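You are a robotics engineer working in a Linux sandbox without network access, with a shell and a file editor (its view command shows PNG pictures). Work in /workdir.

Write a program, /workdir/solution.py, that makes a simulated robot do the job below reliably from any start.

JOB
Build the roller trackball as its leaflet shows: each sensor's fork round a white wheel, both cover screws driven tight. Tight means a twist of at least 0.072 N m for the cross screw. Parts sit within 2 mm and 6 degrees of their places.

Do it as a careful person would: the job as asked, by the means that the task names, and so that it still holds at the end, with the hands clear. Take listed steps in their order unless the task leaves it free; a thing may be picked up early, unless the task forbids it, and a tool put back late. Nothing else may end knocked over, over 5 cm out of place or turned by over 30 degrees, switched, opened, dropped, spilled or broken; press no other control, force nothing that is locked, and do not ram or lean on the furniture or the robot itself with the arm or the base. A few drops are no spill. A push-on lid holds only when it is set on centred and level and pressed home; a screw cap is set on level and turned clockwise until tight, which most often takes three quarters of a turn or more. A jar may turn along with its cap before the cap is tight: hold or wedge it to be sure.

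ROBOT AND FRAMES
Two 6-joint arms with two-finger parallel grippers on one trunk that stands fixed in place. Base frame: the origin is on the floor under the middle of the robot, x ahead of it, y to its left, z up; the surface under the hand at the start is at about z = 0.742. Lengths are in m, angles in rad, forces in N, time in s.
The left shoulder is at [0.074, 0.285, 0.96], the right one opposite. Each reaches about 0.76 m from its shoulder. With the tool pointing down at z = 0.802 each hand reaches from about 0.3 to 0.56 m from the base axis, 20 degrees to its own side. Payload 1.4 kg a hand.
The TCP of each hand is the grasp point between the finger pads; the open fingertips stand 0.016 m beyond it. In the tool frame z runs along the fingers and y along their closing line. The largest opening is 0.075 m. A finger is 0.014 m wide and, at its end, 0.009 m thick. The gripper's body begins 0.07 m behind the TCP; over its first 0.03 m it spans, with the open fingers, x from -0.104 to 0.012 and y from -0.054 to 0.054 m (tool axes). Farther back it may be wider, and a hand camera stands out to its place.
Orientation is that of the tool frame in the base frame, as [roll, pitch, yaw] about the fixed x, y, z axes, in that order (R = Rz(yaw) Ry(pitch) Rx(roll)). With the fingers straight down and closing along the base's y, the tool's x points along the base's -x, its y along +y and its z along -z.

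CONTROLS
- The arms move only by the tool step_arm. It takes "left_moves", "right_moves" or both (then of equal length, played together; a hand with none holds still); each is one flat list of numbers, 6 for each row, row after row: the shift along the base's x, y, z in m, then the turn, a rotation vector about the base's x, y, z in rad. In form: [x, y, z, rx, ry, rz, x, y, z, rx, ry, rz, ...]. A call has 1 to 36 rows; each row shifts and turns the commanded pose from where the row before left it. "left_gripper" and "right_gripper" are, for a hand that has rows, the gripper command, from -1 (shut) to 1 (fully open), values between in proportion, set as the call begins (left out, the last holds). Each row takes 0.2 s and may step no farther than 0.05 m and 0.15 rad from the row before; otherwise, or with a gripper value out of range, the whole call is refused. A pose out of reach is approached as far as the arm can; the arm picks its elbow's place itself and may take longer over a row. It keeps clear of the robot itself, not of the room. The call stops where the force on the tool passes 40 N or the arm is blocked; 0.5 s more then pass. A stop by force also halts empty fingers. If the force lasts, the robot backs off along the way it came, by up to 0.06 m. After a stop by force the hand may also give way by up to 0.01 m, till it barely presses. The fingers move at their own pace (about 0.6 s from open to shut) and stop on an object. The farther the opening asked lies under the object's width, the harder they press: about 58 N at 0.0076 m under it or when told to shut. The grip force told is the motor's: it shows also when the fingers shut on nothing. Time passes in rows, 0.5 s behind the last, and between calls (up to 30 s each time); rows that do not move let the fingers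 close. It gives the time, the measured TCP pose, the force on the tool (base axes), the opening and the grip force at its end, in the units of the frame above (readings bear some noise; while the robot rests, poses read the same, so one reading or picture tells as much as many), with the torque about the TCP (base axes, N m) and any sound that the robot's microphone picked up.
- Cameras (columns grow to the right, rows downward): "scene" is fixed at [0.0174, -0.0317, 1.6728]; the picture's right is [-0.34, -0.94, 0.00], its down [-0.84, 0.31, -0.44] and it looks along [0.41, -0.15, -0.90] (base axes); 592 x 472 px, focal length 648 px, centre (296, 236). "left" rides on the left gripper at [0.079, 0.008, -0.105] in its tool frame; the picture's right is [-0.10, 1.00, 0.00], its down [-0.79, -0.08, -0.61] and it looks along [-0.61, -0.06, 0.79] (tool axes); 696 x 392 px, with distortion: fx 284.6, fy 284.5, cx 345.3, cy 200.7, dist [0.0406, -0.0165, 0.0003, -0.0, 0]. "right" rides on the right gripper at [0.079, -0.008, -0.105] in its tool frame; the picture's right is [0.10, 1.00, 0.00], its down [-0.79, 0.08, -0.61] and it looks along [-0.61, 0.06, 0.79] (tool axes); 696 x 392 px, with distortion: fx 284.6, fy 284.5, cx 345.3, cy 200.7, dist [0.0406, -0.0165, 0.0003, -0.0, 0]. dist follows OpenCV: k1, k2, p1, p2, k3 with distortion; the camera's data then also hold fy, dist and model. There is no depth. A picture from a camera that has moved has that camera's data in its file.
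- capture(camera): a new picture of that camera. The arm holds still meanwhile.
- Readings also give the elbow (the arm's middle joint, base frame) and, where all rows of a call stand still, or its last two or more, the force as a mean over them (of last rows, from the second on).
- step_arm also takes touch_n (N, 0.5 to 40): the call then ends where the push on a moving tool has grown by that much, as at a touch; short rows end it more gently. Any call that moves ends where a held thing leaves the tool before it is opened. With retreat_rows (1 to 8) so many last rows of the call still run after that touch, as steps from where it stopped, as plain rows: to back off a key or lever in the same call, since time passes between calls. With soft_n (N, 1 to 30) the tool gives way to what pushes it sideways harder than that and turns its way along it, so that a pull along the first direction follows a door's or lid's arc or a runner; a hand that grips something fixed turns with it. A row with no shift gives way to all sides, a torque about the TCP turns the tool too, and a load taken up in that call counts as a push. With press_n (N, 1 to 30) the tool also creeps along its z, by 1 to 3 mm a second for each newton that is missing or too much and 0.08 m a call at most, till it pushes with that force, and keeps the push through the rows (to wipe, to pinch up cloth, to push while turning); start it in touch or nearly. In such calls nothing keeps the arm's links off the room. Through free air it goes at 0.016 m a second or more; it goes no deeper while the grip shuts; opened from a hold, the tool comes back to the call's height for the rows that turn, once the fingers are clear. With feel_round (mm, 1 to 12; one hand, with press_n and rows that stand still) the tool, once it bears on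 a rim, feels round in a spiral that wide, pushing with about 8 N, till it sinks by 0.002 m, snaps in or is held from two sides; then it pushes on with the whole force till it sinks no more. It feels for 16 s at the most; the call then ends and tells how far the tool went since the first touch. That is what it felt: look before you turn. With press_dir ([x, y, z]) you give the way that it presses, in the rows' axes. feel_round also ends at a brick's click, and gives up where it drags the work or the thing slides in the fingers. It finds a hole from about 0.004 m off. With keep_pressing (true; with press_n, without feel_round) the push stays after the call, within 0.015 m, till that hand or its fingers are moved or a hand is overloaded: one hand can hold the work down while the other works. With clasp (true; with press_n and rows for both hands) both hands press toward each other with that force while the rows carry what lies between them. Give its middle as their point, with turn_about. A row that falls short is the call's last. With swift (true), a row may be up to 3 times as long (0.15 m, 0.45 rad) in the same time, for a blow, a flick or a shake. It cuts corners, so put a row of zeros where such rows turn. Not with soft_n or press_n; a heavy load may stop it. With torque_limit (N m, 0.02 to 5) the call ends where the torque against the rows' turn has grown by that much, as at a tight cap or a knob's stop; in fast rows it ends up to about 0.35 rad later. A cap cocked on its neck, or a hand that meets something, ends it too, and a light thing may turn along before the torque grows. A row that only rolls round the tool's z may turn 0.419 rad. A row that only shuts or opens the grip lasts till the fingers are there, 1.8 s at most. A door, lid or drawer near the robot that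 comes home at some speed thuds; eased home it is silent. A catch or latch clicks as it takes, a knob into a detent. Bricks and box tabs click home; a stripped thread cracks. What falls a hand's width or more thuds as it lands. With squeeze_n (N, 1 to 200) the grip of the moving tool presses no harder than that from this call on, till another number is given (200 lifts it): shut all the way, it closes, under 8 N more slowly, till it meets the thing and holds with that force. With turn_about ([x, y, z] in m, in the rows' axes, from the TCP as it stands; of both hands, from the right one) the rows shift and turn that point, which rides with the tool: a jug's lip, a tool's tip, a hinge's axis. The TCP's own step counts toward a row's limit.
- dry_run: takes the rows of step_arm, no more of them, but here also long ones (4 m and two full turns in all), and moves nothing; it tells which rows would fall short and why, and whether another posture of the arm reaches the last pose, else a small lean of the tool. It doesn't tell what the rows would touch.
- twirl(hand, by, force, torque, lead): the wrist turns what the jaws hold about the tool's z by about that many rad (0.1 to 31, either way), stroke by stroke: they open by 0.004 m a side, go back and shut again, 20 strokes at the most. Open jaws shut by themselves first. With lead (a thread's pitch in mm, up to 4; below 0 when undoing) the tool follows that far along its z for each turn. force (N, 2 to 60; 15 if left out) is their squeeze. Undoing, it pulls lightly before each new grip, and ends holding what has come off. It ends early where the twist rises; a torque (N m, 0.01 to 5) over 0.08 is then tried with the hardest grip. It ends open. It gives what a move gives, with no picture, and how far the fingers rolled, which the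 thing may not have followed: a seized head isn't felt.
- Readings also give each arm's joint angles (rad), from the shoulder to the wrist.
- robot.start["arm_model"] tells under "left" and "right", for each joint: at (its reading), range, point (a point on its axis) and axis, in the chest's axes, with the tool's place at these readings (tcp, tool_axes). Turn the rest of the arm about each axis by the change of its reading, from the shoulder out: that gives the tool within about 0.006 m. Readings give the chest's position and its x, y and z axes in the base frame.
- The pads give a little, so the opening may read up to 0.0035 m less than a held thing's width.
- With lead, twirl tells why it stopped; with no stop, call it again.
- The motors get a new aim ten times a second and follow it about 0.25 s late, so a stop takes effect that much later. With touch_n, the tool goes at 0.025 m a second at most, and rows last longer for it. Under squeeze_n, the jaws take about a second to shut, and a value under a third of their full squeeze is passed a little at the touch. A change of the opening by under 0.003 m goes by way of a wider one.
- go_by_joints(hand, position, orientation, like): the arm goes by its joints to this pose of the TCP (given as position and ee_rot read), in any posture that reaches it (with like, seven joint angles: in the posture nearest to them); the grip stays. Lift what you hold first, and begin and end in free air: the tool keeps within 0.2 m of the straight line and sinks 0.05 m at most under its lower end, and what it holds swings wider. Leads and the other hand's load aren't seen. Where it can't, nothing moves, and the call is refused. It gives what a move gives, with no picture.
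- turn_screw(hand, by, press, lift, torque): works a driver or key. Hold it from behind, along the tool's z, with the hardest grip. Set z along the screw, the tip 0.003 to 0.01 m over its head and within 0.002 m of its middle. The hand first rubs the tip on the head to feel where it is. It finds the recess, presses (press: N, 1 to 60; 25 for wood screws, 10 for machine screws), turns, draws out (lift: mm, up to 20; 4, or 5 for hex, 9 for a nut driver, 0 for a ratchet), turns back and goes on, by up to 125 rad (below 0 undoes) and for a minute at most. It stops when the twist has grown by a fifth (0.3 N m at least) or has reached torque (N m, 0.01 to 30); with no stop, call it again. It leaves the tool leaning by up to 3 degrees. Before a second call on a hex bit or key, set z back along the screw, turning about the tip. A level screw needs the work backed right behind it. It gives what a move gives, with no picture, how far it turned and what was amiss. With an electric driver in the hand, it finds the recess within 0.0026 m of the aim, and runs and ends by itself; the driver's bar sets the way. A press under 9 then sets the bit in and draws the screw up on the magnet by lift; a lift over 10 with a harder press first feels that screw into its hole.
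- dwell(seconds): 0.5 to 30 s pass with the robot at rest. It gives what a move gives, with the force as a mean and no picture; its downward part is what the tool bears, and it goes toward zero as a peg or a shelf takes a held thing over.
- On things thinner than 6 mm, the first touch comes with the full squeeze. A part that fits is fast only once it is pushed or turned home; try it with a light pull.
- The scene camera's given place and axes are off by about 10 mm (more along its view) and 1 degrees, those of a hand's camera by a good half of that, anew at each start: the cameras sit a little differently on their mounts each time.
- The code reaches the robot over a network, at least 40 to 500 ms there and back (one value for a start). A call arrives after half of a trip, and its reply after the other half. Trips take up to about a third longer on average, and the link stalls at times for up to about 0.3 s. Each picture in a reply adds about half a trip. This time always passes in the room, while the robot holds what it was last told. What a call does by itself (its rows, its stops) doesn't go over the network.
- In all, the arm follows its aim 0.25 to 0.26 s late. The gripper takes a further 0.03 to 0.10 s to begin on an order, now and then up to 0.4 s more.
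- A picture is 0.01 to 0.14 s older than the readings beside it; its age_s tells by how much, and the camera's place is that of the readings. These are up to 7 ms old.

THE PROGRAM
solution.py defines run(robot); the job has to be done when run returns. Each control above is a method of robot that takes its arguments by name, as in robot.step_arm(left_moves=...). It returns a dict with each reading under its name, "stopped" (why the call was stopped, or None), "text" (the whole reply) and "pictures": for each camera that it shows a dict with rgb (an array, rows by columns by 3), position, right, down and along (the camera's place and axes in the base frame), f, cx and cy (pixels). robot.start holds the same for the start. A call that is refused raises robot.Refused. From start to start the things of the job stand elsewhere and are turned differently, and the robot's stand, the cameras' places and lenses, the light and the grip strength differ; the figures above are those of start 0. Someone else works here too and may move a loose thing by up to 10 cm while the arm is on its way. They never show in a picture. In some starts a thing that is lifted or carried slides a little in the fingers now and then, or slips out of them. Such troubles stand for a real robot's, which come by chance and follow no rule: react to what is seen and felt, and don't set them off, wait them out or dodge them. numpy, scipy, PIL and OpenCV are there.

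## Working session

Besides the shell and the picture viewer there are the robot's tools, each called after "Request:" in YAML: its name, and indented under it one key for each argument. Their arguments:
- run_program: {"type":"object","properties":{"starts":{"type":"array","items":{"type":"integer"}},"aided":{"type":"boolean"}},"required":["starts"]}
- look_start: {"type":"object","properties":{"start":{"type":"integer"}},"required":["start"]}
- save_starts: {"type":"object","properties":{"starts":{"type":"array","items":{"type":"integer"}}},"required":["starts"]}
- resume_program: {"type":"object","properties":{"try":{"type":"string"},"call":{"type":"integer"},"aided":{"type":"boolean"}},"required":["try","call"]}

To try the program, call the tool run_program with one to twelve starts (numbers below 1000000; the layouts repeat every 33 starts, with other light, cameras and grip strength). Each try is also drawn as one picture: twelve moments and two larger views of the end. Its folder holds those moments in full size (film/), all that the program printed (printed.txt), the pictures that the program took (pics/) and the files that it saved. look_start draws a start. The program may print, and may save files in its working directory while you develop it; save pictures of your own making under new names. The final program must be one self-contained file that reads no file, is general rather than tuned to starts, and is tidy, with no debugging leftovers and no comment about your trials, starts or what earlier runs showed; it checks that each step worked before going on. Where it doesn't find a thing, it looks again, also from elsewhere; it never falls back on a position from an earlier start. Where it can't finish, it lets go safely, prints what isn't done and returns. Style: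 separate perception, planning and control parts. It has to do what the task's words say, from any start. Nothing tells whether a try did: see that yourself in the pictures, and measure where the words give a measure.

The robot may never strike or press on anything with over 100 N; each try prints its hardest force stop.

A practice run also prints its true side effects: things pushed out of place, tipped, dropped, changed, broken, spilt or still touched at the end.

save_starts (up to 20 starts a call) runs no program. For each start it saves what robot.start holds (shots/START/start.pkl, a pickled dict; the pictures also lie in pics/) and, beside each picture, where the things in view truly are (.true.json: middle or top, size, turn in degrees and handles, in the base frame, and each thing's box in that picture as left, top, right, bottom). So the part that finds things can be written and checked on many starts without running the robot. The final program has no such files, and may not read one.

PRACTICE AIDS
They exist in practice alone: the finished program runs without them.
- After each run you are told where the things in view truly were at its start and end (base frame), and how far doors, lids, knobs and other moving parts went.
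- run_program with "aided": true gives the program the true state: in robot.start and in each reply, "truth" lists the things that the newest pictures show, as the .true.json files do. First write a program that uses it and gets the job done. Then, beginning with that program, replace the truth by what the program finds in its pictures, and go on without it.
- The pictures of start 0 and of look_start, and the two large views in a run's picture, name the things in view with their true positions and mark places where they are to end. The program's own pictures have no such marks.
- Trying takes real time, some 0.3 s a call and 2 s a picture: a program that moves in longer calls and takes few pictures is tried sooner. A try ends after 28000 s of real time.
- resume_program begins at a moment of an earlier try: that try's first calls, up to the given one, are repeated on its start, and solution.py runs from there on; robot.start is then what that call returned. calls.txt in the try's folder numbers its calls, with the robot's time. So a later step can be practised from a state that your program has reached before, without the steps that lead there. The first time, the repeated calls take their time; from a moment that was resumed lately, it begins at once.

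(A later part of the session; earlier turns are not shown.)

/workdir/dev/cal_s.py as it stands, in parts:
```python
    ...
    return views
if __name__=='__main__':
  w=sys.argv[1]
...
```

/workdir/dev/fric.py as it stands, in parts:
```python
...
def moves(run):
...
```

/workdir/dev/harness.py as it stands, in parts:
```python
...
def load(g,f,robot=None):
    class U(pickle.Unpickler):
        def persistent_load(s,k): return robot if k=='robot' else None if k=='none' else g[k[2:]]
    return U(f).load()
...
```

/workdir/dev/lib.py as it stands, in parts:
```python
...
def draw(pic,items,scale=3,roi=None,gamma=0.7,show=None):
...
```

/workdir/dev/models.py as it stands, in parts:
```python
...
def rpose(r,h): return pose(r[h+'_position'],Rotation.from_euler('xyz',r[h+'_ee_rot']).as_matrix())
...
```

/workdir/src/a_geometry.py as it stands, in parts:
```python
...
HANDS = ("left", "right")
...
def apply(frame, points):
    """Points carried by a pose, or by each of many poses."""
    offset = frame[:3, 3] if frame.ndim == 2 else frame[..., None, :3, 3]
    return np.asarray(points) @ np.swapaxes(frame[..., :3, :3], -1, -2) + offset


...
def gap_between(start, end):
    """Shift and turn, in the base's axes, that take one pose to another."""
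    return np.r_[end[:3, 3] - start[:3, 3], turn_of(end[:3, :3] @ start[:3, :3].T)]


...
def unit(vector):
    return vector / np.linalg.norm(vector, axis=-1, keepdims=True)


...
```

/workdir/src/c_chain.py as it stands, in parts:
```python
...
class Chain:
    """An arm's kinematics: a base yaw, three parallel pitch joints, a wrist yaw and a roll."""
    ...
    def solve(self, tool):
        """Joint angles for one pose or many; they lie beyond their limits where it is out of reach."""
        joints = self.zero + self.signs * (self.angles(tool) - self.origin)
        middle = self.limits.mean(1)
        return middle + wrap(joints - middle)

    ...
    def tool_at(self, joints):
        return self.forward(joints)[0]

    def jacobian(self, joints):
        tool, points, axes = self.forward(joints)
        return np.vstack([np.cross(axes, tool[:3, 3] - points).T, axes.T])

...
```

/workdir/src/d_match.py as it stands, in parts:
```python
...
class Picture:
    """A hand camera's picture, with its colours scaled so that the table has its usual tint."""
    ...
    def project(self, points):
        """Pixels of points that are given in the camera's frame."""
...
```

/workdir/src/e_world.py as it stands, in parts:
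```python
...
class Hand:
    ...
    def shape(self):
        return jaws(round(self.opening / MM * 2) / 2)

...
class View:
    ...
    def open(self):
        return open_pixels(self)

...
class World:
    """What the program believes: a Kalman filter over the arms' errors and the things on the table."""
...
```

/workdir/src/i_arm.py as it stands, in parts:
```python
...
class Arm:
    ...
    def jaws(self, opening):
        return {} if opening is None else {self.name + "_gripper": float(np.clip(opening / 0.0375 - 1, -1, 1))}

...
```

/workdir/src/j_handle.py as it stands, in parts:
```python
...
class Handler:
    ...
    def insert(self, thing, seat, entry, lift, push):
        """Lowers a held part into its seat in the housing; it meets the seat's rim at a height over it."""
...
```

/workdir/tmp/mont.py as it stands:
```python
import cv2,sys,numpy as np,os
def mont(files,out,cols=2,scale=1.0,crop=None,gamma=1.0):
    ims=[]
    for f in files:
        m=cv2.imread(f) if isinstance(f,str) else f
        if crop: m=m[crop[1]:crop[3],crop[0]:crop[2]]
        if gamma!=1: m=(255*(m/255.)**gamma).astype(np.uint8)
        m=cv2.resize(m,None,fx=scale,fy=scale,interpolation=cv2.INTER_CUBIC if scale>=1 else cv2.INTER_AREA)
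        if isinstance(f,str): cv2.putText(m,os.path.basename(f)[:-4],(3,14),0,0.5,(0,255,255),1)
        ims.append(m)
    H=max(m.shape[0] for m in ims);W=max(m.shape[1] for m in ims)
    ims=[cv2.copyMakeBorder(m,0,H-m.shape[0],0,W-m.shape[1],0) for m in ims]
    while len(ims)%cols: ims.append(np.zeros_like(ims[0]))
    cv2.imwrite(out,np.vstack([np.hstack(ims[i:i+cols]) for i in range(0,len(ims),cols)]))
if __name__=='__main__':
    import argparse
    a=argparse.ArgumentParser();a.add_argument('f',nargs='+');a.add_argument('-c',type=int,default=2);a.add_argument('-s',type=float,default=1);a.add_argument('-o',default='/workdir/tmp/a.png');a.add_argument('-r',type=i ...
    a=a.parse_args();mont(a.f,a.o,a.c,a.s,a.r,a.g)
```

```bash
cd /workdir; ls runs/015_start4 runs/015_start0; cat dev/fric.py; cat tmp/t16.py; tail -n 75 runs/015_start4/trace.txt
```

```text
runs/015_start0:
calls.txt
ck_0_0.pkl
ck_1_27.pkl
end.pkl
film
film.png
fits.pkl
log.pkl
pics
printed.txt
solution.py
trace.txt

runs/015_start4:
calls.txt
ck_0_0.pkl
ck_1_27.pkl
ck_2_27.pkl
ck_3_55.pkl
ck_4_81.pkl
ck_5_111.pkl
ck_6_149.pkl
end.pkl
film
film.png
fits.pkl
log.pkl
pics
printed.txt
solution.py
trace.txt
from lib import *
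def moves(run):
    S,L=pickle.load(open(f'/workdir/runs/{run}/log.pkl','rb'));st=S[0];W=World(st);cmd={h:rpose(st,h) for h in HANDS};out=[];prev={h:W.hands[h].read for h in HANDS}
    for c,n,k,r in L:
        if n=='capture': continue
        if n!='step_arm' or r['stopped']: break
        for h in HANDS:
            if h+'_moves' not in k: continue
            C=W.hands[h].chain;P=[]
            for row in np.reshape(k[h+'_moves'],(-1,6)): cmd[h]=moved_by(cmd[h],row);P.append(cmd[h])
            Q=C.solve(np.array(P));q=C.solve(rpose(r,h))
            if len(Q)>=4 and np.abs(Q[-2]-Q[-4]).max()<1e-6 and np.abs(Q[-1]-Q[-2]).max()>1e-3 and not (len(Q)>=6 and np.abs(Q[-4]-2*Q[-5]+Q[-6]).max()<1e-6 and np.abs(Q[-4]-Q[-5]).max()>1e-4):
                T,pts,ax=C.forward(q);rad=np.linalg.norm(pts[:,:2]-C.base[:2],axis=1);tr=np.linalg.norm(T[:2,3]-C.base[:2])
                out.append(dict(c=c,h=h,way=np.sign(Q[-2]-Q[-1])*(np.abs(Q[-2]-Q[-1])>2e-3),lead=Q[-2]-q,moved=q-prev[h],q=q,rad=rad,tr=tr,n=len(Q),T=T,pts=pts,ax=ax))
            prev[h]=q
    return out
import sys;sys.path.insert(0,'/workdir/dev')
from fric import *
M=[m for m in moves('015_start4') if m['h']=='right']
for m in M[:62]:
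    print(str(m['c']).rjust(3),str(m['n']).rjust(2),' '.join(f"{l*1e3:5.0f}{'+' if w>0 else '-' if w<0 else ' '}" for l,w in zip(m['lead'][:4],m['way'])),'| mv',' '.join(f'{x*1e3:5.0f}' for x in m['moved'][1:4]),'| q',m['q'][1:4])
  #160 obs driver FAIL 0.58 n222 [-0.2 0.1 0.5 0.1 0.0 0.0]
  #160 obs housing ok 0.65 n708 [0.8 -0.2 0.4 0.1 0.0 0.1]
  #160 ins sensor 2 ok 0.53 n95 [0.3 -0.4 -0.2 -0.6 -0.4 -0.1]
  #161 r move6 err [0.3 0.1 -0.1 0.0 0.1 0.2] at [ 336.3 -117.9  794.7]
  #162 obs cover ok 0.75 n552 [1.1 -0.2 -0.1 -0.0 -0.1 0.2]
  #162 obs driver FAIL 0.59 n213 [-0.2 0.0 0.0 -0.0 -0.0 0.0]
  #162 obs housing ok 0.69 n746 [0.2 -0.1 0.1 0.0 -0.0 0.0]
  #162 ins sensor 2 ok 0.50 n84 [0.0 0.1 -0.1 0.2 -0.0 -0.0]
  #163 r move1 err [0.2 -0.0 0.0 -0.0 0.0 -0.2] at [ 336.3 -118.3  794.8]
  #164 r move10 push err [-0.5 -0.4 1.8 -0.1 0.0 0.1] at [ 334.3 -119.6  789.8]
  #165 r move6 push err [0.3 -0.4 9.0 0.1 0.0 -0.1] at [ 334.6 -120.   789.1]
  #166 obs housing ok 0.70 n678 [0.1 -0.9 -0.4 -0.1 0.1 0.1]
  #166 obs cover ok 0.72 n524 [-0.1 0.0 -0.3 0.0 -0.1 -0.0]
  #166 obs driver FAIL 0.59 n209 [-0.0 -0.2 -0.4 -0.1 -0.0 0.0]
  #166 ins sensor 2 ok 0.49 n67 [-0.0 -0.1 -0.4 0.3 0.0 -0.0]
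  #167 r move3 err [0.7 0.7 -0.5 0.1 -0.2 -0.0] at [ 335.5 -118.8  796.3]
  #168 obs cover ok 0.77 n565 [-0.1 0.2 0.3 0.0 0.0 0.0]
  #168 obs driver FAIL 0.59 n215 [-0.2 0.1 0.1 0.0 0.0 0.0]
  #168 obs housing ok 0.69 n715 [-0.1 0.3 0.3 0.1 0.0 0.0]
  #168 ins sensor 2 ok 0.62 n104 [-0.7 2.3 -0.4 5.5 1.5 0.1]
  #169 r move4 err [-0.8 -0.4 -1.0 -0.4 0.4 0.0] at [ 334.1 -118.5  794.8]
  #170 obs cover ok 0.71 n509 [1.1 -0.2 0.5 -0.1 -0.0 0.1]
  #170 obs driver ok 0.60 n213 [-0.3 -0.1 -0.5 -0.1 -0.0 0.1]
  #170 obs housing ok 0.70 n750 [0.0 0.2 0.1 0.0 0.0 -0.0]
  #170 ins sensor 2 ok 0.57 n93 [0.0 -0.2 0.1 -0.0 0.0 -0.0]
  #171 r move1 err [-0.4 -0.8 -0.0 -0.2 0.0 -0.0] at [ 334.  -119.2  794.6]
  #172 r move1 err [0.9 0.0 0.1 -0.0 -0.1 -0.1] at [ 335.3 -118.4  794.6]
  #173 r move1 err [0.4 -0.3 -0.0 -0.1 -0.1 -0.3] at [ 335.  -118.8  794.7]
  #174 r move1 err [0.1 0.1 0.0 -0.1 -0.0 -0.2] at [ 334.9 -118.4  794.8]
  #175 r move1 err [0.2 -0.1 0.0 0.0 -0.1 -0.1] at [ 335.  -118.5  794.8]
  #176 r move1 err [-1.6 -0.5 -0.0 -0.2 0.3 -0.0] at [ 333.1 -118.9  794.8]
  #177 r move10 push err [-0.4 -0.4 1.5 0.1 -0.0 -0.0] at [ 331.4 -120.1  790.2]
  #178 r move6 push err [0.2 -0.2 8.9 -0.0 0.0 -0.0] at [ 331.6 -120.3  789.7]
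  #179 obs housing ok 0.67 n652 [-0.1 -0.7 -0.4 -0.1 0.1 -0.1]
  #179 obs cover ok 0.69 n491 [-0.1 -0.2 -0.3 0.0 -0.1 -0.0]
  #179 obs driver FAIL 0.60 n216 [0.1 -0.2 -0.3 -0.0 -0.0 -0.0]
  #179 ins sensor 2 ok 0.57 n68 [-0.1 -0.3 0.0 -0.4 0.2 -0.1]
  #180 r move3 err [1.0 0.3 -0.4 -0.1 0.2 -0.1] at [ 332.6 -119.5  796.8]
  #181 obs cover ok 0.70 n503 [-0.5 0.0 0.3 -0.0 0.0 -0.1]
  #181 obs driver FAIL 0.59 n214 [-0.0 0.0 0.1 0.0 -0.0 0.0]
  #181 obs housing ok 0.68 n711 [-0.1 0.2 0.3 0.1 0.0 -0.0]
  #181 ins sensor 2 ok 0.61 n100 [-0.0 -0.4 0.2 -1.6 0.0 -0.2]
  #182 r move2 err [0.7 0.0 -0.6 -0.3 0.0 -0.0] at [ 336.  -119.5  794.9]
  #183 obs cover ok 0.70 n498 [-0.8 -0.3 -0.0 0.0 0.0 -0.1]
  #183 obs driver ok 0.61 n216 [0.2 -0.0 0.1 0.0 -0.0 -0.1]
  #183 obs housing ok 0.68 n714 [0.2 0.0 0.1 0.0 0.0 -0.0]
  #183 ins sensor 2 ok 0.53 n88 [0.0 -0.0 0.0 -0.1 0.0 -0.0]
  #184 r move1 err [0.0 0.0 0.1 -0.0 -0.0 0.1] at [ 335.  -119.4  795.1]
  #185 r move10 push err [-0.2 0.8 -2.0 -0.0 -0.1 0.1] at [ 333.3 -119.5  786.5]
  #186 r move4 push err [0.4 -0.1 -1.4 0.1 0.0 -0.1] at [ 333.8 -119.6  779.2]
  #187 obs housing ok 0.65 n582 [-0.6 0.4 -0.1 -0.0 0.1 0.1]
  #187 obs cover ok 0.68 n460 [0.3 -0.0 -0.2 0.0 -0.0 0.0]
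  #187 obs driver ok 0.61 n212 [-0.1 0.0 -0.1 -0.0 0.0 0.0]
  #187 ins sensor 2 ok 0.54 n48 [0.2 -0.3 0.0 -0.9 -0.4 -0.2]
  release sensor 2 at [-40.3 -27.2 3.9 -0.8 -0.9 90.4]
  #188 jaws 0.023 -> 23.2 0.1N
  #189 r move9 err [0.8 0.4 0.2 0.1 -0.1 -0.0] at [ 335.  -119.4  814.8]
  #190 obs cover ok 0.72 n540 [0.3 -0.7 0.2 -0.1 -0.0 -0.0]
  #190 obs driver FAIL 0.59 n229 [-0.1 -0.0 -0.0 -0.0 0.0 -0.0]
  #190 obs housing ok 0.68 n780 [-0.1 0.0 0.1 0.0 0.0 0.0]
  #190 ins sensor 2 FAIL 0.36 n60 [0.2 -0.4 0.3 0.4 0.1 0.4]
Traceback (most recent call last):
  File "/workdir/dev/harness.py", line 72, in run
    (job.attempt(name,step) if hasattr(job,'attempt') else step())
                                                           ~~~~^^
  File "solution.py", line 1670, in <lambda>
    ("fit the second sensor", lambda: self.fit_one_of("sensor", SENSOR_SEATS)),
                                      ~~~~~~~~~~~~~~~^^^^^^^^^^^^^^^^^^^^^^^^
  File "solution.py", line 1752, in fit_one_of
    self.locate(self.arms[self.nearest_hand(part)], part)
    ~~~~~~~~~~~^^^^^^^^^^^^^^^^^^^^^^^^^^^^^^^^^^^^^^^^^^
  File "solution.py", line 1570, in locate
    raise Missing(thing)
<run_path>.Missing: the sensor 2 is not where it was expected
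```

```bash
cd /workdir; cat > tmp/t17.py <<'EOF'
import sys;sys.path.insert(0,'/workdir/dev')
from fric import *
S,L=pickle.load(open('/workdir/runs/015_start4/log.pkl','rb'));st=S[0];W=World(st)
np.set_printoptions(precision=2,suppress=True,linewidth=200)
k=0
for c,n,a,r in L:
    if n!='step_arm': continue
    k+=1
    if k<3: print({x:y for x,y in r.items() if x not in('text','pictures')})
    if k%4: continue
    out=[]
    for h in HANDS:
        C=W.hands[h].chain;q=np.array(r[h+'_joint angles'])[Chain.JOINTS];T=rpose(r,h)
        out.append(str((C.solve(T)-q)*1e3)+str(gap_between(C.tool_at(q),T)*1e3))
    print(c,out[1])
print([ (r['left_position'],r['left_joint angles']) for c,n,a,r in L if n=='step_arm'][40:48])
EOF
OMP_NUM_THREADS=1 python tmp/t17.py
```

```text
{'stopped': None, 'time': 2.3, 'left_position': [0.2501, 0.4201, 0.9833], 'left_ee_rot': [3.135, 0.014, -2.792], 'left_force': [-0.6, -0.7, -0.9], 'left_moment': [0.01, 0.01, 0.03], 'left_width': 0.0746, 'left_finger_force': 0.1, 'left_joint angles': [-0.525, -0.03, 0.0, 1.84, 1.318, 1.574, -0.176], 'left_elbow': [0.0691, 0.307, 1.2257], 'right_position': [0.2869, -0.1747, 1.0224], 'right_ee_rot': [-3.133, 0.007, -3.131], 'right_force': [-0.4, 0.4, -0.4], 'right_moment': [0.03, 0.01, -0.03], 'right_width': 0.0751, 'right_finger_force': 0.0, 'right_joint angles': [0.44, 0.11, 0.0, 1.539, 1.489, 1.581, 0.429], 'right_elbow': [0.104, -0.2778, 1.2237], "left joints allow a turn about the tool's z of": [1.92, -2.443], 'chest position': [0.0001, -0.0002, 0.9601], 'chest axes': [[1.0, 0.0, 0.0], [0.0, 1.0, 0.0], [0.0, 0.0, 1.0]]}
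{'stopped': None, 'time': 5.3, 'left_position': [0.2501, 0.4202, 0.9832], 'left_ee_rot': [3.136, 0.014, -2.792], 'left_force': [0.1, 0.0, -0.3], 'left_moment': [0.0, 0.01, 0.02], 'left_width': 0.0746, 'left_finger_force': 0.0, 'left_joint angles': [-0.525, -0.03, 0.0, 1.84, 1.318, 1.574, -0.178], 'left_elbow': [0.0699, 0.3031, 1.2279], 'right_position': [0.25, -0.34, 0.972], 'right_ee_rot': [-3.138, -0.236, -3.141], 'right_force': [0.6, 0.0, -0.2], 'right_moment': [-0.01, 0.03, -0.01], 'right_width': 0.0751, 'right_finger_force': 0.1, 'right_joint angles': [-0.143, 0.079, 0.0, 1.843, 1.454, 1.607, -0.14], 'right_elbow': [0.1009, -0.3066, 1.2211], "right joints allow a turn about the tool's z of": [2.269, -1.92], 'chest position': [0.0001, -0.0002, 0.9601], 'chest axes': [[1.0, 0.0, 0.0], [0.0, 1.0, 0.0], [0.0, 0.0, 1.0]]}
6 [ 1.7   1.17  0.62 -0.88  0.6   1.08][ 0.12  0.54 -0.54 -0.14  0.98  0.49]
14 [-0.74 -1.52  1.9  -0.35 -0.3  -0.11][-0.42  0.13 -0.08  0.28 -0.14 -0.63]
21 [ 0.72 -2.75  1.59  0.62  1.81  1.35][-0.53  0.29  0.32 -1.78  0.6  -0.63]
28 [ 2.16 -0.22  1.36 -1.61  1.16 -0.22][ 0.24  0.22 -0.29 -1.21  0.28  2.39]
34 [ 1.5  -3.26  3.3  -2.45  0.68  1.12][-0.06  0.4  -0.07 -1.93 -1.57  0.38]
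38 [ 1.41 -2.73  2.74 -2.43  0.68  1.03][ 0.04  0.3  -0.07 -1.93 -1.57  0.38]
45 [ 1.13 -2.51  2.12 -2.02  0.68  0.75][ 0.04  0.2   0.03 -1.93 -1.57  0.38]
49 [ 1.17 -1.25  1.97 -1.17  0.92  2.79][-0.06  0.34 -0.18 -0.99  0.18 -1.62]
54 [ 0.88 -1.03  1.74 -1.16  0.92  2.5 ][-0.06  0.24 -0.18 -0.99  0.18 -1.62]
61 [ 0.42  0.22 -1.17  0.5   0.92  2.04][ 0.14 -0.06  0.22 -0.99  0.18 -1.62]
66 [ 0.42  0.22 -1.17  0.5   0.92  2.04][ 0.14 -0.06  0.22 -0.99  0.18 -1.62]
72 [ 0.42  0.22 -1.17  0.5   0.92  2.04][ 0.14 -0.06  0.22 -0.99  0.18 -1.62]
76 [ 1.42  0.22 -1.17  0.5   0.92  2.04][ 0.29  0.14  0.22 -0.99  0.19 -0.62]
82 [ 1.13  0.44 -1.4   0.51  0.92  1.75][ 0.29  0.04  0.22 -0.99  0.19 -0.62]
88 [ 1.74 -1.38  3.2  -3.66  0.49  1.48][-0.33  0.91 -0.04  1.18 -1.71  0.2 ]
92 [-0.18 -0.61  2.05 -1.12  0.87  1.34][-0.04 -0.26 -0.21 -0.41 -0.15 -1.71]
98 [ 0.28  1.35 -0.19 -2.35  0.58  1.28][ 0.3   0.24 -0.36  0.39 -0.95 -1.11]
103 [ 0.48  1.01 -1.04  1.17  0.03  0.91][-0.16  0.16 -0.18 -0.39  1.23 -0.38]
107 [ 0.24  0.46 -0.87  0.82 -0.18  2.06][-0.07  0.2  -0.01  0.4   1.   -1.63]
114 [ 0.63 -1.31  2.1  -1.1  -0.19  0.07][-0.26  0.27  0.09  0.26 -0.22  0.56]
119 [-0.28 -2.34  2.35 -2.57  0.28 -0.11][ 0.29 -0.11  0.48  0.34 -2.53 -0.16]
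124 [-0.18 -1.31  0.18 -1.76  0.06  0.27][ 0.45  0.3   0.44  1.85 -2.17 -0.45]
130 [ 0.18  0.03  0.82 -0.66 -1.03  0.73][-0.29  0.11 -0.23  0.64  0.86 -0.53]
136 [ 0.76  0.41 -1.15  1.89  0.6   1.16][-0.28  0.09  0.14 -1.22  0.47 -0.4 ]
141 [ 0.95 -0.9   0.05 -0.48  0.43  1.34][-0.08  0.43  0.36  0.58 -1.26 -0.39]
145 [ 0.55 -0.12 -1.09  0.78 -0.08  0.98][-0.04  0.33  0.28  0.34 -0.25 -0.43]
152 [-0.14  0.04  1.42 -4.15 -1.12 -0.56][ 0.36  0.08 -0.26  0.62 -2.85  0.4 ]
157 [ 0.32 -0.22  0.19 -0.62 -0.54  0.94][ 0.16  0.15  0.01  0.41 -0.74 -0.62]
164 [ 0.51 -0.62 -1.68  0.13 -0.66  0.88][ 0.48  0.64  0.48  1.62 -1.56 -0.38]
171 [ 0.76 -0.72  1.3  -2.37 -0.81  1.38][-0.06  0.47 -0.04  1.71 -1.07 -0.54]
175 [-0.38  0.54 -0.02  0.63  0.78  1.27][-0.07 -0.28 -0.17 -1.15  0.66 -1.72]
180 [0.68 1.1  0.67 0.36 0.94 2.02][-0.51 -0.13 -0.47 -1.76  1.45 -1.41]
186 [-0.66  0.17 -1.11  0.39 -0.59  0.23][ 0.35  0.07  0.15  0.79 -0.17 -0.85]
[([0.5084, 0.0608, 0.7724], [0.469, 1.133, 0.0, 0.899, 0.944, 1.648, 0.548]), ([0.5082, 0.0604, 0.7723], [0.471, 1.133, 0.0, 0.897, 0.944, 1.646, 0.548]), ([0.5058, 0.0615, 0.7984], [0.471, 1.115, 0.0, 0.827, 1.052, 1.646, 0.546]), ([0.3517, -0.0892, 0.8024], [0.942, 1.007, 0.0, 1.021, 0.972, 1.48, -0.545]), ([0.3479, -0.0926, 0.7772], [0.944, 1.007, 0.0, 1.124, 0.838, 1.456, -0.529]), ([0.3486, -0.0926, 0.7773], [0.942, 1.007, 0.0, 1.124, 0.836, 1.456, -0.534]), ([0.3488, -0.0924, 0.7772], [0.942, 1.007, 0.0, 1.124, 0.836, 1.456, -0.531]), ([0.3487, -0.0926, 0.7773], [0.942, 1.007, 0.0, 1.124, 0.836, 1.454, -0.534])]
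```

```bash
cd /workdir; cat tmp/t15.py; cat > tmp/t18.py <<'EOF'
import sys;sys.path.insert(0,'/workdir/dev')
from fric import *
np.set_printoptions(precision=2,suppress=True,linewidth=200)
for run in ('015_start4','015_start0'):
  S,L=pickle.load(open(f'/workdir/runs/{run}/log.pkl','rb'));W=World(S[0])
  for h in HANDS:
    M=[m for m in moves(run) if m['h']==h];C=W.hands[h].chain
    if len(M)<12: continue
    for useD in (0,1):
        A=[];y=[];jj=[]
        for m in M:
            Ji=np.linalg.inv(C.jacobian(m['q']))
            out=unit(m['T'][:3,3]*[1,1,0]-C.base);pts=m['pts'];hm=apply(m['T'],[-.03,0,-.1])
            G=((pts[2]-pts[1])+.8*(pts[3]-pts[1])+(hm-pts[1]))@out
            G3=(.8*(pts[3]-pts[2])+(hm-pts[2]))@out
            for j in range(6):
                if m['way'][j]==0 or abs(m['moved'][j])<2e-3: continue
                a=np.zeros(6+6+2+6+2);a[j]=1;a[6+j]=m['way'][j]
                if j==1: a[12]=m['way'][j]*G;a[20]=G
                if j==2: a[13]=m['way'][j]*G3;a[21]=G3
                a[14:20]=Ji[j]*useD
                A.append(a);y.append(m['lead'][j]);jj.append(j)
        A=np.array(A);y=np.array(y);jj=np.array(jj)
        R=np.diag([.3]*12+[.05,.05]+[.5]*6+[.3,.3])
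        x=np.linalg.lstsq(np.vstack([A,R]),np.r_[y,np.zeros(len(R))],rcond=None)[0];r=y-A@x
        print(run,h,len(M),'D' if useD else ' ','c',x[:6]*1e3,'b',x[6:12]*1e3,'G',x[12:14]*1e3,x[20:]*1e3,'d',x[14:20]*1e3,'\n    res',np.array([r[jj==j].std() for j in range(6)])*1e3)
EOF
OMP_NUM_THREADS=1 python tmp/t18.py
```

```text
import sys;sys.path.insert(0,'/workdir/dev')
from fric import *
def gravity(m):
    # unit-mass torques on each joint from masses at the elbow, the wrist pitch joint and the hand's middle
    g=[]
    hand=apply(m['T'],[-.03,0,-.1])
    for first,p in((2,m['pts'][2]),(3,m['pts'][3]),(6,hand)): g.append([np.cross(m['ax'][j],p-m['pts'][j])[2] if j<first else 0 for j in range(6)])
    return np.array(g)
for run in sys.argv[1:]:
  M=moves(run)
  for h in HANDS:
    for j in range(6):
        m=[x for x in M if x['h']==h and x['way'][j] and abs(x['moved'][j])>2e-3]
        if len(m)<8: continue
        y=np.array([x['lead'][j] for x in m])*1e3;w=np.array([x['way'][j] for x in m]);G=np.array([np.array([1,.8,1.0])@gravity(x)[:,j] for x in m]);big=np.array([x['n']>6 for x in m])
        res=[]
        for X in(np.c_[w*0+1,w],np.c_[w*0+1,w,w*np.abs(G)],np.c_[w*0+1,w,w*np.abs(G),G],np.c_[w*0+1,w,w*np.abs(G),G,w*big]):
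            p=np.linalg.lstsq(X,y,rcond=None)[0];res.append(f'{np.std(y-X@p):.1f} {p.round(1)}')
        print(run,h[0],j+1,len(m),f'G {G.min():.2f}..{G.max():.2f}',' | '.join(res))
015_start4 left 37   c [-1.59  1.72 -1.83 -2.3   0.09 -0.79] b [ 7.94  3.88  9.08 13.55 15.36 12.08] G [27.14 18.91] [-7.34  1.42] d [0. 0. 0. 0. 0. 0.] 
    res [2.21 2.78 4.25 3.05 1.44 2.24]
015_start4 left 37 D c [-1.59  2.51 -5.2   1.68  0.11  0.85] b [ 7.63  4.16  7.79 13.4  15.36 12.1 ] G [26.9  22.58] [-6.28 -2.14] d [-0.26  0.17 -0.48 -0.16 -0.76 -1.66] 
    res [2.13 2.66 3.9  3.1  1.35 2.23]
015_start4 right 70   c [-1.15 -1.55  2.73 -2.58 -0.22 -1.28] b [10.17  6.87  0.85 13.48 15.23 12.12] G [24.66 37.49] [-5.2  -7.29] d [-0.  0.  0.  0.  0.  0.] 
    res [2.26 3.85 5.7  4.7  1.89 2.  ]
015_start4 right 70 D c [ 0.67 -7.39  4.   -2.68  3.2   3.77] b [10.71  8.03  3.74 14.06 15.33 12.32] G [22.97 30.62] [-2.78  1.98] d [ 1.26 -0.03 -0.27  3.39  0.21  3.14] 
    res [2.73 3.34 4.78 4.06 2.22 2.22]
015_start0 right 14   c [-0.98  2.71 -0.22  0.31  0.19 -2.94] b [12.12  0.94 14.41 14.52 14.69 14.42] G [30.6 -1.1] [-8.54 -7.97] d [-0.  0.  0. -0.  0. -0.] 
    res [1.77 3.95 6.06 4.22 1.56 1.8 ]
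015_start0 right 14 D c [-2.04  4.56  0.03 -3.04  3.42 -0.37] b [12.1   2.42 10.53 14.77 14.91 14.28] G [28.83  9.04] [-6.61 -1.88] d [-0.04  0.79  1.56  3.57 -1.62  3.76] 
    res [1.92 3.93 5.46 3.52 2.15 1.66]
```

```bash
cd /workdir; grep -n "^==" runs/015_start4/trace.txt; awk '/== 5/,0' runs/015_start4/trace.txt | grep -v "driver" | head -120; cat runs/015_start4/printed.txt | head -40
```

```text
1:== 0 find the parts (call 0, t 0, real 0)
52:== 1 place the housing (call 27, t 80, real 81)
53:== 2 fit the first encoder roller (call 27, t 80, real 98)
94:== 3 fit the second encoder roller (call 55, t 156, real 157)
129:== 4 fit the idler roller (call 81, t 207, real 209)
172:== 5 fit the first sensor (call 111, t 269, real 264)
236:== 6 fit the second sensor (call 149, t 338, real 331)
== 5 fit the first sensor (call 111, t 269, real 264)
  take sensor 1 right tool z [0.0, -0.0, -1.0] x [0.03, -1.0, 0.0]
  #112 r move17 err [-0.1 0.2 1.2 0.0 -0.2 -0.1] at [ 516.8 -225.   813.6]
  #113 obs cover ok 0.75 n523 [1.5 1.2 0.5 0.4 -0.2 0.1]
  #113 obs sensor 1 ok 0.92 n275 [-2.0 0.3 -0.2 0.0 0.1 0.1]
  #114 r move10 err [0.6 0.7 2.1 0.1 -0.3 0.2] at [ 515.9 -224.3  779.5]
  #115 obs cover ok 0.63 n385 [0.1 0.2 -0.0 0.2 0.0 -0.0]
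  #115 obs sensor 1 ok 0.87 n251 [-0.4 0.1 -0.3 0.0 0.1 0.0]
  #116 r move1 err [0.5 -0.2 1.5 0.0 0.0 -0.1] at [ 515.7 -225.   778.8]
  #117 r move1 err [0.6 -1.2 0.1 -0.1 -0.1 -0.2] at [ 516.  -226.2  777.7]
  #118 r move1 err [-0.7 -0.2 0.0 -0.3 0.1 -0.1] at [ 514.6 -225.4  777.5]
  #119 r move1 err [-0.3 -1.0 0.2 -0.0 0.1 -0.1] at [ 515.  -226.2  777.7]
  #120 r move1 err [0.1 -0.1 0.0 -0.1 0.0 0.1] at [ 515.4 -225.3  777.5]
  #121 jaws 0 -> 15.3 24.6N
  #122 r move9 err [-0.7 0.4 -3.1 -0.1 0.3 0.1] at [ 514.9 -224.7  809.3]
  #123 ins sensor 1 ok 0.84 n164 [-0.3 -0.2 -0.1 0.5 0.5 -0.1]
  #124 r move13 err [-2.2 1.5 -0.3 -0.1 0.1 0.4] at [396.2 -44.9 818.5]
  #125 obs rest ok 0.86 n952 [-0.9 0.1 -0.7 -0.1 0.1 -0.2]
  #125 obs housing ok 0.74 n725 [0.0 -0.3 -0.4 0.1 0.0 -0.0]
  #125 ins sensor 1 ok 0.65 n126 [-0.1 0.5 0.0 1.2 0.2 0.1]
  #126 r move6 err [0.6 -0.3 -1.6 -0.2 0.1 -0.1] at [400.  -45.8 796.1]
  #127 obs rest ok 0.93 n852 [-0.4 -0.4 -0.6 -0.1 0.0 0.0]
  #127 obs housing ok 0.73 n756 [-0.2 0.1 -0.0 -0.0 -0.0 -0.0]
  #127 ins sensor 1 ok 0.46 n87 [-0.1 0.2 0.0 0.3 0.1 -0.0]
  #128 r move1 err [-0.0 0.5 -0.1 0.1 -0.1 0.0] at [399.  -45.6 795.8]
  #129 r move1 err [0.4 -0.3 0.2 -0.0 -0.1 -0.1] at [399.4 -46.4 796.1]
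  #130 r move1 err [0.0 -0.0 0.1 -0.0 0.0 -0.1] at [399.  -46.2 796.1]
  #131 r move10 push err [-0.9 0.4 -1.6 -0.0 -0.1 0.1] at [397.5 -46.3 789.1]
  #132 r move5 push err [0.2 0.2 4.5 0.1 -0.1 -0.0] at [397.7 -46.1 787.3]
  #133 obs housing ok 0.77 n734 [-0.7 0.8 -0.4 0.0 0.0 0.1]
  #133 obs rest ok 0.94 n777 [-0.2 -0.2 -0.0 -0.1 -0.0 0.0]
  #133 ins sensor 1 ok 0.63 n121 [-0.1 0.5 -0.1 0.8 0.3 0.1]
  #134 r move3 err [0.3 0.2 -1.6 -0.0 0.1 0.0] at [398.3 -46.6 797.7]
  #135 obs rest ok 0.94 n852 [0.3 -0.0 -0.0 -0.1 -0.0 -0.1]
  #135 obs housing ok 0.76 n716 [0.1 0.0 -0.1 0.0 -0.0 0.0]
  #135 ins sensor 1 ok 0.63 n103 [0.0 0.5 -0.3 0.6 -0.1 -0.5]
  #136 r move2 err [0.9 0.5 0.4 -0.1 0.1 0.2] at [399.4 -44.3 798.5]
  #137 obs rest ok 0.93 n871 [-0.7 -0.3 -0.3 -0.1 -0.0 0.1]
  #137 obs housing ok 0.73 n739 [0.0 -0.0 0.1 -0.0 0.0 0.0]
  #137 ins sensor 1 ok 0.52 n101 [-0.1 0.1 -0.0 0.0 0.2 0.1]
  #138 r move1 err [0.4 0.0 0.0 0.1 0.0 -0.0] at [399.1 -44.6 798.5]
  #139 r move1 err [0.1 0.0 0.1 -0.0 0.0 0.1] at [398.9 -44.6 798.6]
  #140 r move1 err [0.0 0.0 -0.0 0.0 -0.0 -0.2] at [398.8 -44.6 798.6]
  #141 r move1 err [0.2 -0.4 0.1 0.0 -0.1 0.0] at [399.  -45.  798.7]
  #142 r move1 err [0.3 -0.2 -0.0 -0.0 0.0 -0.1] at [399.1 -45.  798.6]
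  #143 r move1 err [-0.1 0.0 0.1 0.0 0.1 -0.1] at [398.7 -44.8 798.6]
  #144 r move10 push err [0.1 -0.2 -0.9 0.2 -0.2 -0.1] at [397.6 -46.1 790.1]
  #145 r move5 push err [0.6 0.4 1.1 0.2 -0.1 0.0] at [398.3 -45.6 784.3]
  #146 obs housing ok 0.74 n663 [0.5 -1.1 -0.0 -0.0 -0.0 -0.2]
  #146 obs rest ok 0.94 n765 [0.7 0.2 0.0 -0.1 0.0 -0.1]
  #146 ins sensor 1 ok 0.68 n124 [0.0 0.3 -0.0 0.7 0.1 0.1]
  release sensor 1 at [26.9 43.8 6.2 1.3 0.1 -1.7]
  #147 jaws 0.023 -> 23.2 0.1N
  #148 r move9 err [0.4 -0.7 -1.0 -0.1 0.1 0.1] at [400.2 -44.6 818.8]
  #149 obs rest ok 0.88 n941 [-0.4 0.6 0.4 0.0 0.1 -0.0]
  #149 obs housing ok 0.75 n756 [0.1 -0.2 -0.0 -0.0 0.0 0.1]
  #149 ins sensor 1 ok 0.49 n122 [-1.9 -1.9 -0.4 0.9 -1.0 -0.8]
== 6 fit the second sensor (call 149, t 338, real 331)
  take sensor 2 right tool z [0.0, -0.0, -1.0] x [-0.5, 0.87, -0.0]
  #150 r move23 err [1.6 0.6 1.6 0.0 -0.6 0.2] at [ 269.  -300.4  810.5]
  #151 obs cover ok 0.75 n501 [-3.3 -0.5 -1.6 0.2 0.4 -0.2]
  #151 obs sensor 2 ok 0.60 n141 [-0.4 -0.0 0.0 -0.0 0.0 0.2]
  #152 r move10 err [-3.1 -0.7 -1.7 0.1 0.4 -0.3] at [ 263.9 -302.   772.2]
  #153 obs cover ok 0.66 n371 [-1.0 0.3 -0.7 0.1 0.1 -0.2]
  #153 obs sensor 2 ok 0.47 n110 [-0.8 -0.1 0.2 0.0 0.0 0.1]
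  #154 r move1 err [2.1 -0.1 2.5 -0.2 -0.6 0.3] at [ 268.8 -301.7  776.5]
  #155 r move1 err [0.1 -0.4 -0.2 0.1 -0.0 0.1] at [ 266.9 -302.   773.7]
  #156 jaws 0 -> 15.1 25.0N
  #157 r move9 err [2.2 -0.2 1.2 -0.1 -0.7 -0.1] at [ 269.1 -302.3  810. ]
  #158 ins sensor 2 ok 0.64 n115 [-0.1 -0.3 -0.5 -0.4 0.4 -0.1]
  #159 r move11 err [0.5 -0.0 1.0 0.3 0.0 -0.3] at [ 334.4 -118.5  816.7]
  #160 obs cover ok 0.76 n563 [1.6 0.5 -0.0 0.0 -0.2 0.1]
  #160 obs housing ok 0.65 n708 [0.8 -0.2 0.4 0.1 0.0 0.1]
  #160 ins sensor 2 ok 0.53 n95 [0.3 -0.4 -0.2 -0.6 -0.4 -0.1]
  #161 r move6 err [0.3 0.1 -0.1 0.0 0.1 0.2] at [ 336.3 -117.9  794.7]
  #162 obs cover ok 0.75 n552 [1.1 -0.2 -0.1 -0.0 -0.1 0.2]
  #162 obs housing ok 0.69 n746 [0.2 -0.1 0.1 0.0 -0.0 0.0]
  #162 ins sensor 2 ok 0.50 n84 [0.0 0.1 -0.1 0.2 -0.0 -0.0]
  #163 r move1 err [0.2 -0.0 0.0 -0.0 0.0 -0.2] at [ 336.3 -118.3  794.8]
  #164 r move10 push err [-0.5 -0.4 1.8 -0.1 0.0 0.1] at [ 334.3 -119.6  789.8]
  #165 r move6 push err [0.3 -0.4 9.0 0.1 0.0 -0.1] at [ 334.6 -120.   789.1]
  #166 obs housing ok 0.70 n678 [0.1 -0.9 -0.4 -0.1 0.1 0.1]
  #166 obs cover ok 0.72 n524 [-0.1 0.0 -0.3 0.0 -0.1 -0.0]
  #166 ins sensor 2 ok 0.49 n67 [-0.0 -0.1 -0.4 0.3 0.0 -0.0]
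  #167 r move3 err [0.7 0.7 -0.5 0.1 -0.2 -0.0] at [ 335.5 -118.8  796.3]
  #168 obs cover ok 0.77 n565 [-0.1 0.2 0.3 0.0 0.0 0.0]
  #168 obs housing ok 0.69 n715 [-0.1 0.3 0.3 0.1 0.0 0.0]
  #168 ins sensor 2 ok 0.62 n104 [-0.7 2.3 -0.4 5.5 1.5 0.1]
  #169 r move4 err [-0.8 -0.4 -1.0 -0.4 0.4 0.0] at [ 334.1 -118.5  794.8]
  #170 obs cover ok 0.71 n509 [1.1 -0.2 0.5 -0.1 -0.0 0.1]
  #170 obs housing ok 0.70 n750 [0.0 0.2 0.1 0.0 0.0 -0.0]
  #170 ins sensor 2 ok 0.57 n93 [0.0 -0.2 0.1 -0.0 0.0 -0.0]
  #171 r move1 err [-0.4 -0.8 -0.0 -0.2 0.0 -0.0] at [ 334.  -119.2  794.6]
  #172 r move1 err [0.9 0.0 0.1 -0.0 -0.1 -0.1] at [ 335.3 -118.4  794.6]
  #173 r move1 err [0.4 -0.3 -0.0 -0.1 -0.1 -0.3] at [ 335.  -118.8  794.7]
  #174 r move1 err [0.1 0.1 0.0 -0.1 -0.0 -0.2] at [ 334.9 -118.4  794.8]
  #175 r move1 err [0.2 -0.1 0.0 0.0 -0.1 -0.1] at [ 335.  -118.5  794.8]
  #176 r move1 err [-1.6 -0.5 -0.0 -0.2 0.3 -0.0] at [ 333.1 -118.9  794.8]
  #177 r move10 push err [-0.4 -0.4 1.5 0.1 -0.0 -0.0] at [ 331.4 -120.1  790.2]
  #178 r move6 push err [0.2 -0.2 8.9 -0.0 0.0 -0.0] at [ 331.6 -120.3  789.7]
  #179 obs housing ok 0.67 n652 [-0.1 -0.7 -0.4 -0.1 0.1 -0.1]
  #179 obs cover ok 0.69 n491 [-0.1 -0.2 -0.3 0.0 -0.1 -0.0]
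  #179 ins sensor 2 ok 0.57 n68 [-0.1 -0.3 0.0 -0.4 0.2 -0.1]
  #180 r move3 err [1.0 0.3 -0.4 -0.1 0.2 -0.1] at [ 332.6 -119.5  796.8]
  #181 obs cover ok 0.70 n503 [-0.5 0.0 0.3 -0.0 0.0 -0.1]
  #181 obs housing ok 0.68 n711 [-0.1 0.2 0.3 0.1 0.0 -0.0]
  #181 ins sensor 2 ok 0.61 n100 [-0.0 -0.4 0.2 -1.6 0.0 -0.2]
  #182 r move2 err [0.7 0.0 -0.6 -0.3 0.0 -0.0] at [ 336.  -119.5  794.9]
  #183 obs cover ok 0.70 n498 [-0.8 -0.3 -0.0 0.0 0.0 -0.1]
  #183 obs housing ok 0.68 n714 [0.2 0.0 0.1 0.0 0.0 -0.0]
  #183 ins sensor 2 ok 0.53 n88 [0.0 -0.0 0.0 -0.1 0.0 -0.0]
  #184 r move1 err [0.0 0.0 0.1 -0.0 -0.0 0.1] at [ 335.  -119.4  795.1]
  #185 r move10 push err [-0.2 0.8 -2.0 -0.0 -0.1 0.1] at [ 333.3 -119.5  786.5]
  #186 r move4 push err [0.4 -0.1 -1.4 0.1 0.0 -0.1] at [ 333.8 -119.6  779.2]
  #187 obs housing ok 0.65 n582 [-0.6 0.4 -0.1 -0.0 0.1 0.1]
  #187 obs cover ok 0.68 n460 [0.3 -0.0 -0.2 0.0 -0.0 0.0]
  #187 ins sensor 2 ok 0.54 n48 [0.2 -0.3 0.0 -0.9 -0.4 -0.2]
  release sensor 2 at [-40.3 -27.2 3.9 -0.8 -0.9 90.4]
  #188 jaws 0.023 -> 23.2 0.1N
  #189 r move9 err [0.8 0.4 0.2 0.1 -0.1 -0.0] at [ 335.  -119.4  814.8]
FAILED in 6 fit the second sensor Missing('the sensor 2 is not where it was expected') call 190
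```

```bash
cd /workdir; python - <<'EOF'
import json
d=json.load(open('shots/4/pics/000_scene.true.json'))
for t in d['things']: print(t)
EOF
cat > dev/showfit.py <<'EOF'
"""usage: showfit.py run name call,call,... [scale]: draws fits of a run"""
import sys;sys.path.insert(0,'/workdir/dev')
from lib import *
import harness
def loadrun(run):
    g=globals();F=harness.load(g,open(f'/workdir/runs/{run}/fits.pkl','rb'));S,L=pickle.load(open(f'/workdir/runs/{run}/log.pkl','rb'))
    P={c:r['pictures'] for c,n,k,r in L if n=='capture'}
    def pic(f):
        d=dict(P[f['call']][f['hand']]);d['rgb']=cv2.imdecode(d['rgb'],1);return Picture(d,f['gain'])
    def bodies(f): return [(jaws(round(x[1]*2)/2) if isinstance(x,tuple) else x,y) for x,y in f['bodies']]
    return F,pic,bodies,L
def show(run,sel,scale=5,out='/workdir/tmp/v.png',pad=14,cols=4,plain=False):
    F,pic,bodies,L=loadrun(run);ims=[]
    for name,c in sel:
        for f in F:
            if f['call']==c and f['name'].startswith(name):
                p=pic(f);px=p.project(apply(f['frame'],f['shape'].corners));roi=[*np.maximum(px.min(0)-pad,0).astype(int),*(px.max(0)+pad).astype(int)]
                s=min(scale,420/max(roi[2]-roi[0],roi[3]-roi[1]))
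                for n in ((0,1) if plain else (1,)):
                    im=draw(p,[(f['shape'],f['frame'],f['up'])]+bodies(f),s,roi,show=n) if n else cv2.resize((255*np.clip(p.rgb[roi[1]:roi[3],roi[0]:roi[2],::-1],0,1)**.7).astype(np.uint8),None,fx=s,fy=s,interpolation=cv2.INTER_CUBIC)
                    cv2.putText(im,f'#{c}',(2,14),0,.5,(0,255,255),1);ims.append(im)
                break
    h=max(i.shape[0] for i in ims);w=max(i.shape[1] for i in ims);cols=min(cols,len(ims));rows=-(-len(ims)//cols);M=np.zeros((rows*h,cols*w,3),np.uint8)
    for k,i in enumerate(ims): M[k//cols*h:k//cols*h+i.shape[0],k%cols*w:k%cols*w+i.shape[1]]=i
    cv2.imwrite(out,M)
if __name__=='__main__':
    show(sys.argv[1],[(sys.argv[2],int(c)) for c in sys.argv[3].split(',')],plain=len(sys.argv)>4)
EOF
OMP_NUM_THREADS=1 python dev/showfit.py 015_start4 sensor 123,125,137,146,158,162,170,187
```

```text
{'name': 'trackball housing', 'centre': [0.375, -0.088, 0.762], 'size': [0.112, 0.112, 0.041], 'yaw': 4.0, 'tilt': 0, 'foot_top_z': [0.742, 0.783], 'box': [218, 241, 299, 318]}
{'name': 'encoder roller', 'centre': [0.512, 0.114, 0.76], 'size': [0.021, 0.021, 0.044], 'yaw': -86.0, 'tilt': 90, 'foot_top_z': [0.749, 0.771], 'box': [119, 348, 149, 365]}
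{'name': 'encoder roller', 'centre': [0.515, 0.063, 0.76], 'size': [0.021, 0.021, 0.044], 'yaw': -86.0, 'tilt': 90, 'foot_top_z': [0.749, 0.771], 'box': [132, 319, 161, 336]}
{'name': 'brass idler roller', 'centre': [0.513, 0.012, 0.76], 'size': [0.015, 0.015, 0.032], 'yaw': -86.0, 'tilt': 90, 'foot_top_z': [0.752, 0.768], 'box': [151, 295, 172, 308]}
{'name': 'optical fork sensor', 'centre': [0.269, -0.303, 0.756], 'size': [0.016, 0.016, 0.028], 'yaw': 30.0, 'tilt': 0, 'foot_top_z': [0.742, 0.77], 'box': [350, 191, 361, 204]}
{'name': 'optical fork sensor', 'centre': [0.515, -0.226, 0.756], 'size': [0.016, 0.016, 0.028], 'yaw': 1.0, 'tilt': 0, 'foot_top_z': [0.742, 0.77], 'box': [210, 185, 221, 198]}
{'name': 'red ball', 'centre': [0.554, -0.054, 0.775], 'size': [0.051, 0.051, 0.051], 'yaw': 94.0, 'tilt': 0, 'foot_top_z': [0.75, 0.801], 'box': [140, 243, 170, 272]}
{'name': 'trackball cover', 'centre': [0.381, -0.235, 0.757], 'size': [0.112, 0.112, 0.031], 'yaw': -92.0, 'tilt': 0, 'foot_top_z': [0.742, 0.773], 'box': [245, 172, 324, 246]}
{'name': 'cross screw', 'centre': [0.488, -0.037, 0.758], 'size': [0.009, 0.009, 0.02], 'yaw': 94.0, 'tilt': 0, 'foot_top_z': [0.748, 0.768]}
{'name': 'cross screw', 'centre': [0.491, -0.078, 0.758], 'size': [0.009, 0.009, 0.02], 'yaw': 94.0, 'tilt': 0, 'foot_top_z': [0.748, 0.768]}
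{'name': 'red plug', 'centre': [0.303, 0.181, 0.748], 'size': [0.012, 0.012, 0.05], 'yaw': -90.0, 'tilt': 90, 'foot_top_z': [0.742, 0.754], 'box': [231, 429, 245, 461]}
{'name': 'green plug', 'centre': [0.258, 0.181, 0.748], 'size': [0.012, 0.012, 0.05], 'yaw': -90.0, 'tilt': 90, 'foot_top_z': [0.742, 0.754], 'box': [258, 439, 272, 472]}
{'name': 'blue plug', 'centre': [0.348, 0.181, 0.748], 'size': [0.012, 0.012, 0.05], 'yaw': -90.0, 'tilt': 90, 'foot_top_z': [0.742, 0.754], 'box': [204, 419, 219, 451]}
{'name': 'white trackball', 'centre': [0.311, -0.368, 0.76], 'size': [0.028, 0.028, 0.028], 'yaw': 123.0, 'tilt': 0, 'foot_top_z': [0.746, 0.774], 'box': [337, 153, 352, 168]}
{'name': 'yellow plug', 'centre': [0.393, 0.181, 0.748], 'size': [0.012, 0.012, 0.05], 'yaw': -90.0, 'tilt': 90, 'foot_top_z': [0.742, 0.754], 'box': [177, 409, 193, 440]}
{'name': 'yellow parts tray', 'centre': [0.311, -0.368, 0.75], 'size': [0.054, 0.054, 0.016], 'yaw': 123.0, 'tilt': 0, 'foot_top_z': [0.742, 0.758], 'box': [328, 148, 361, 179]}
```

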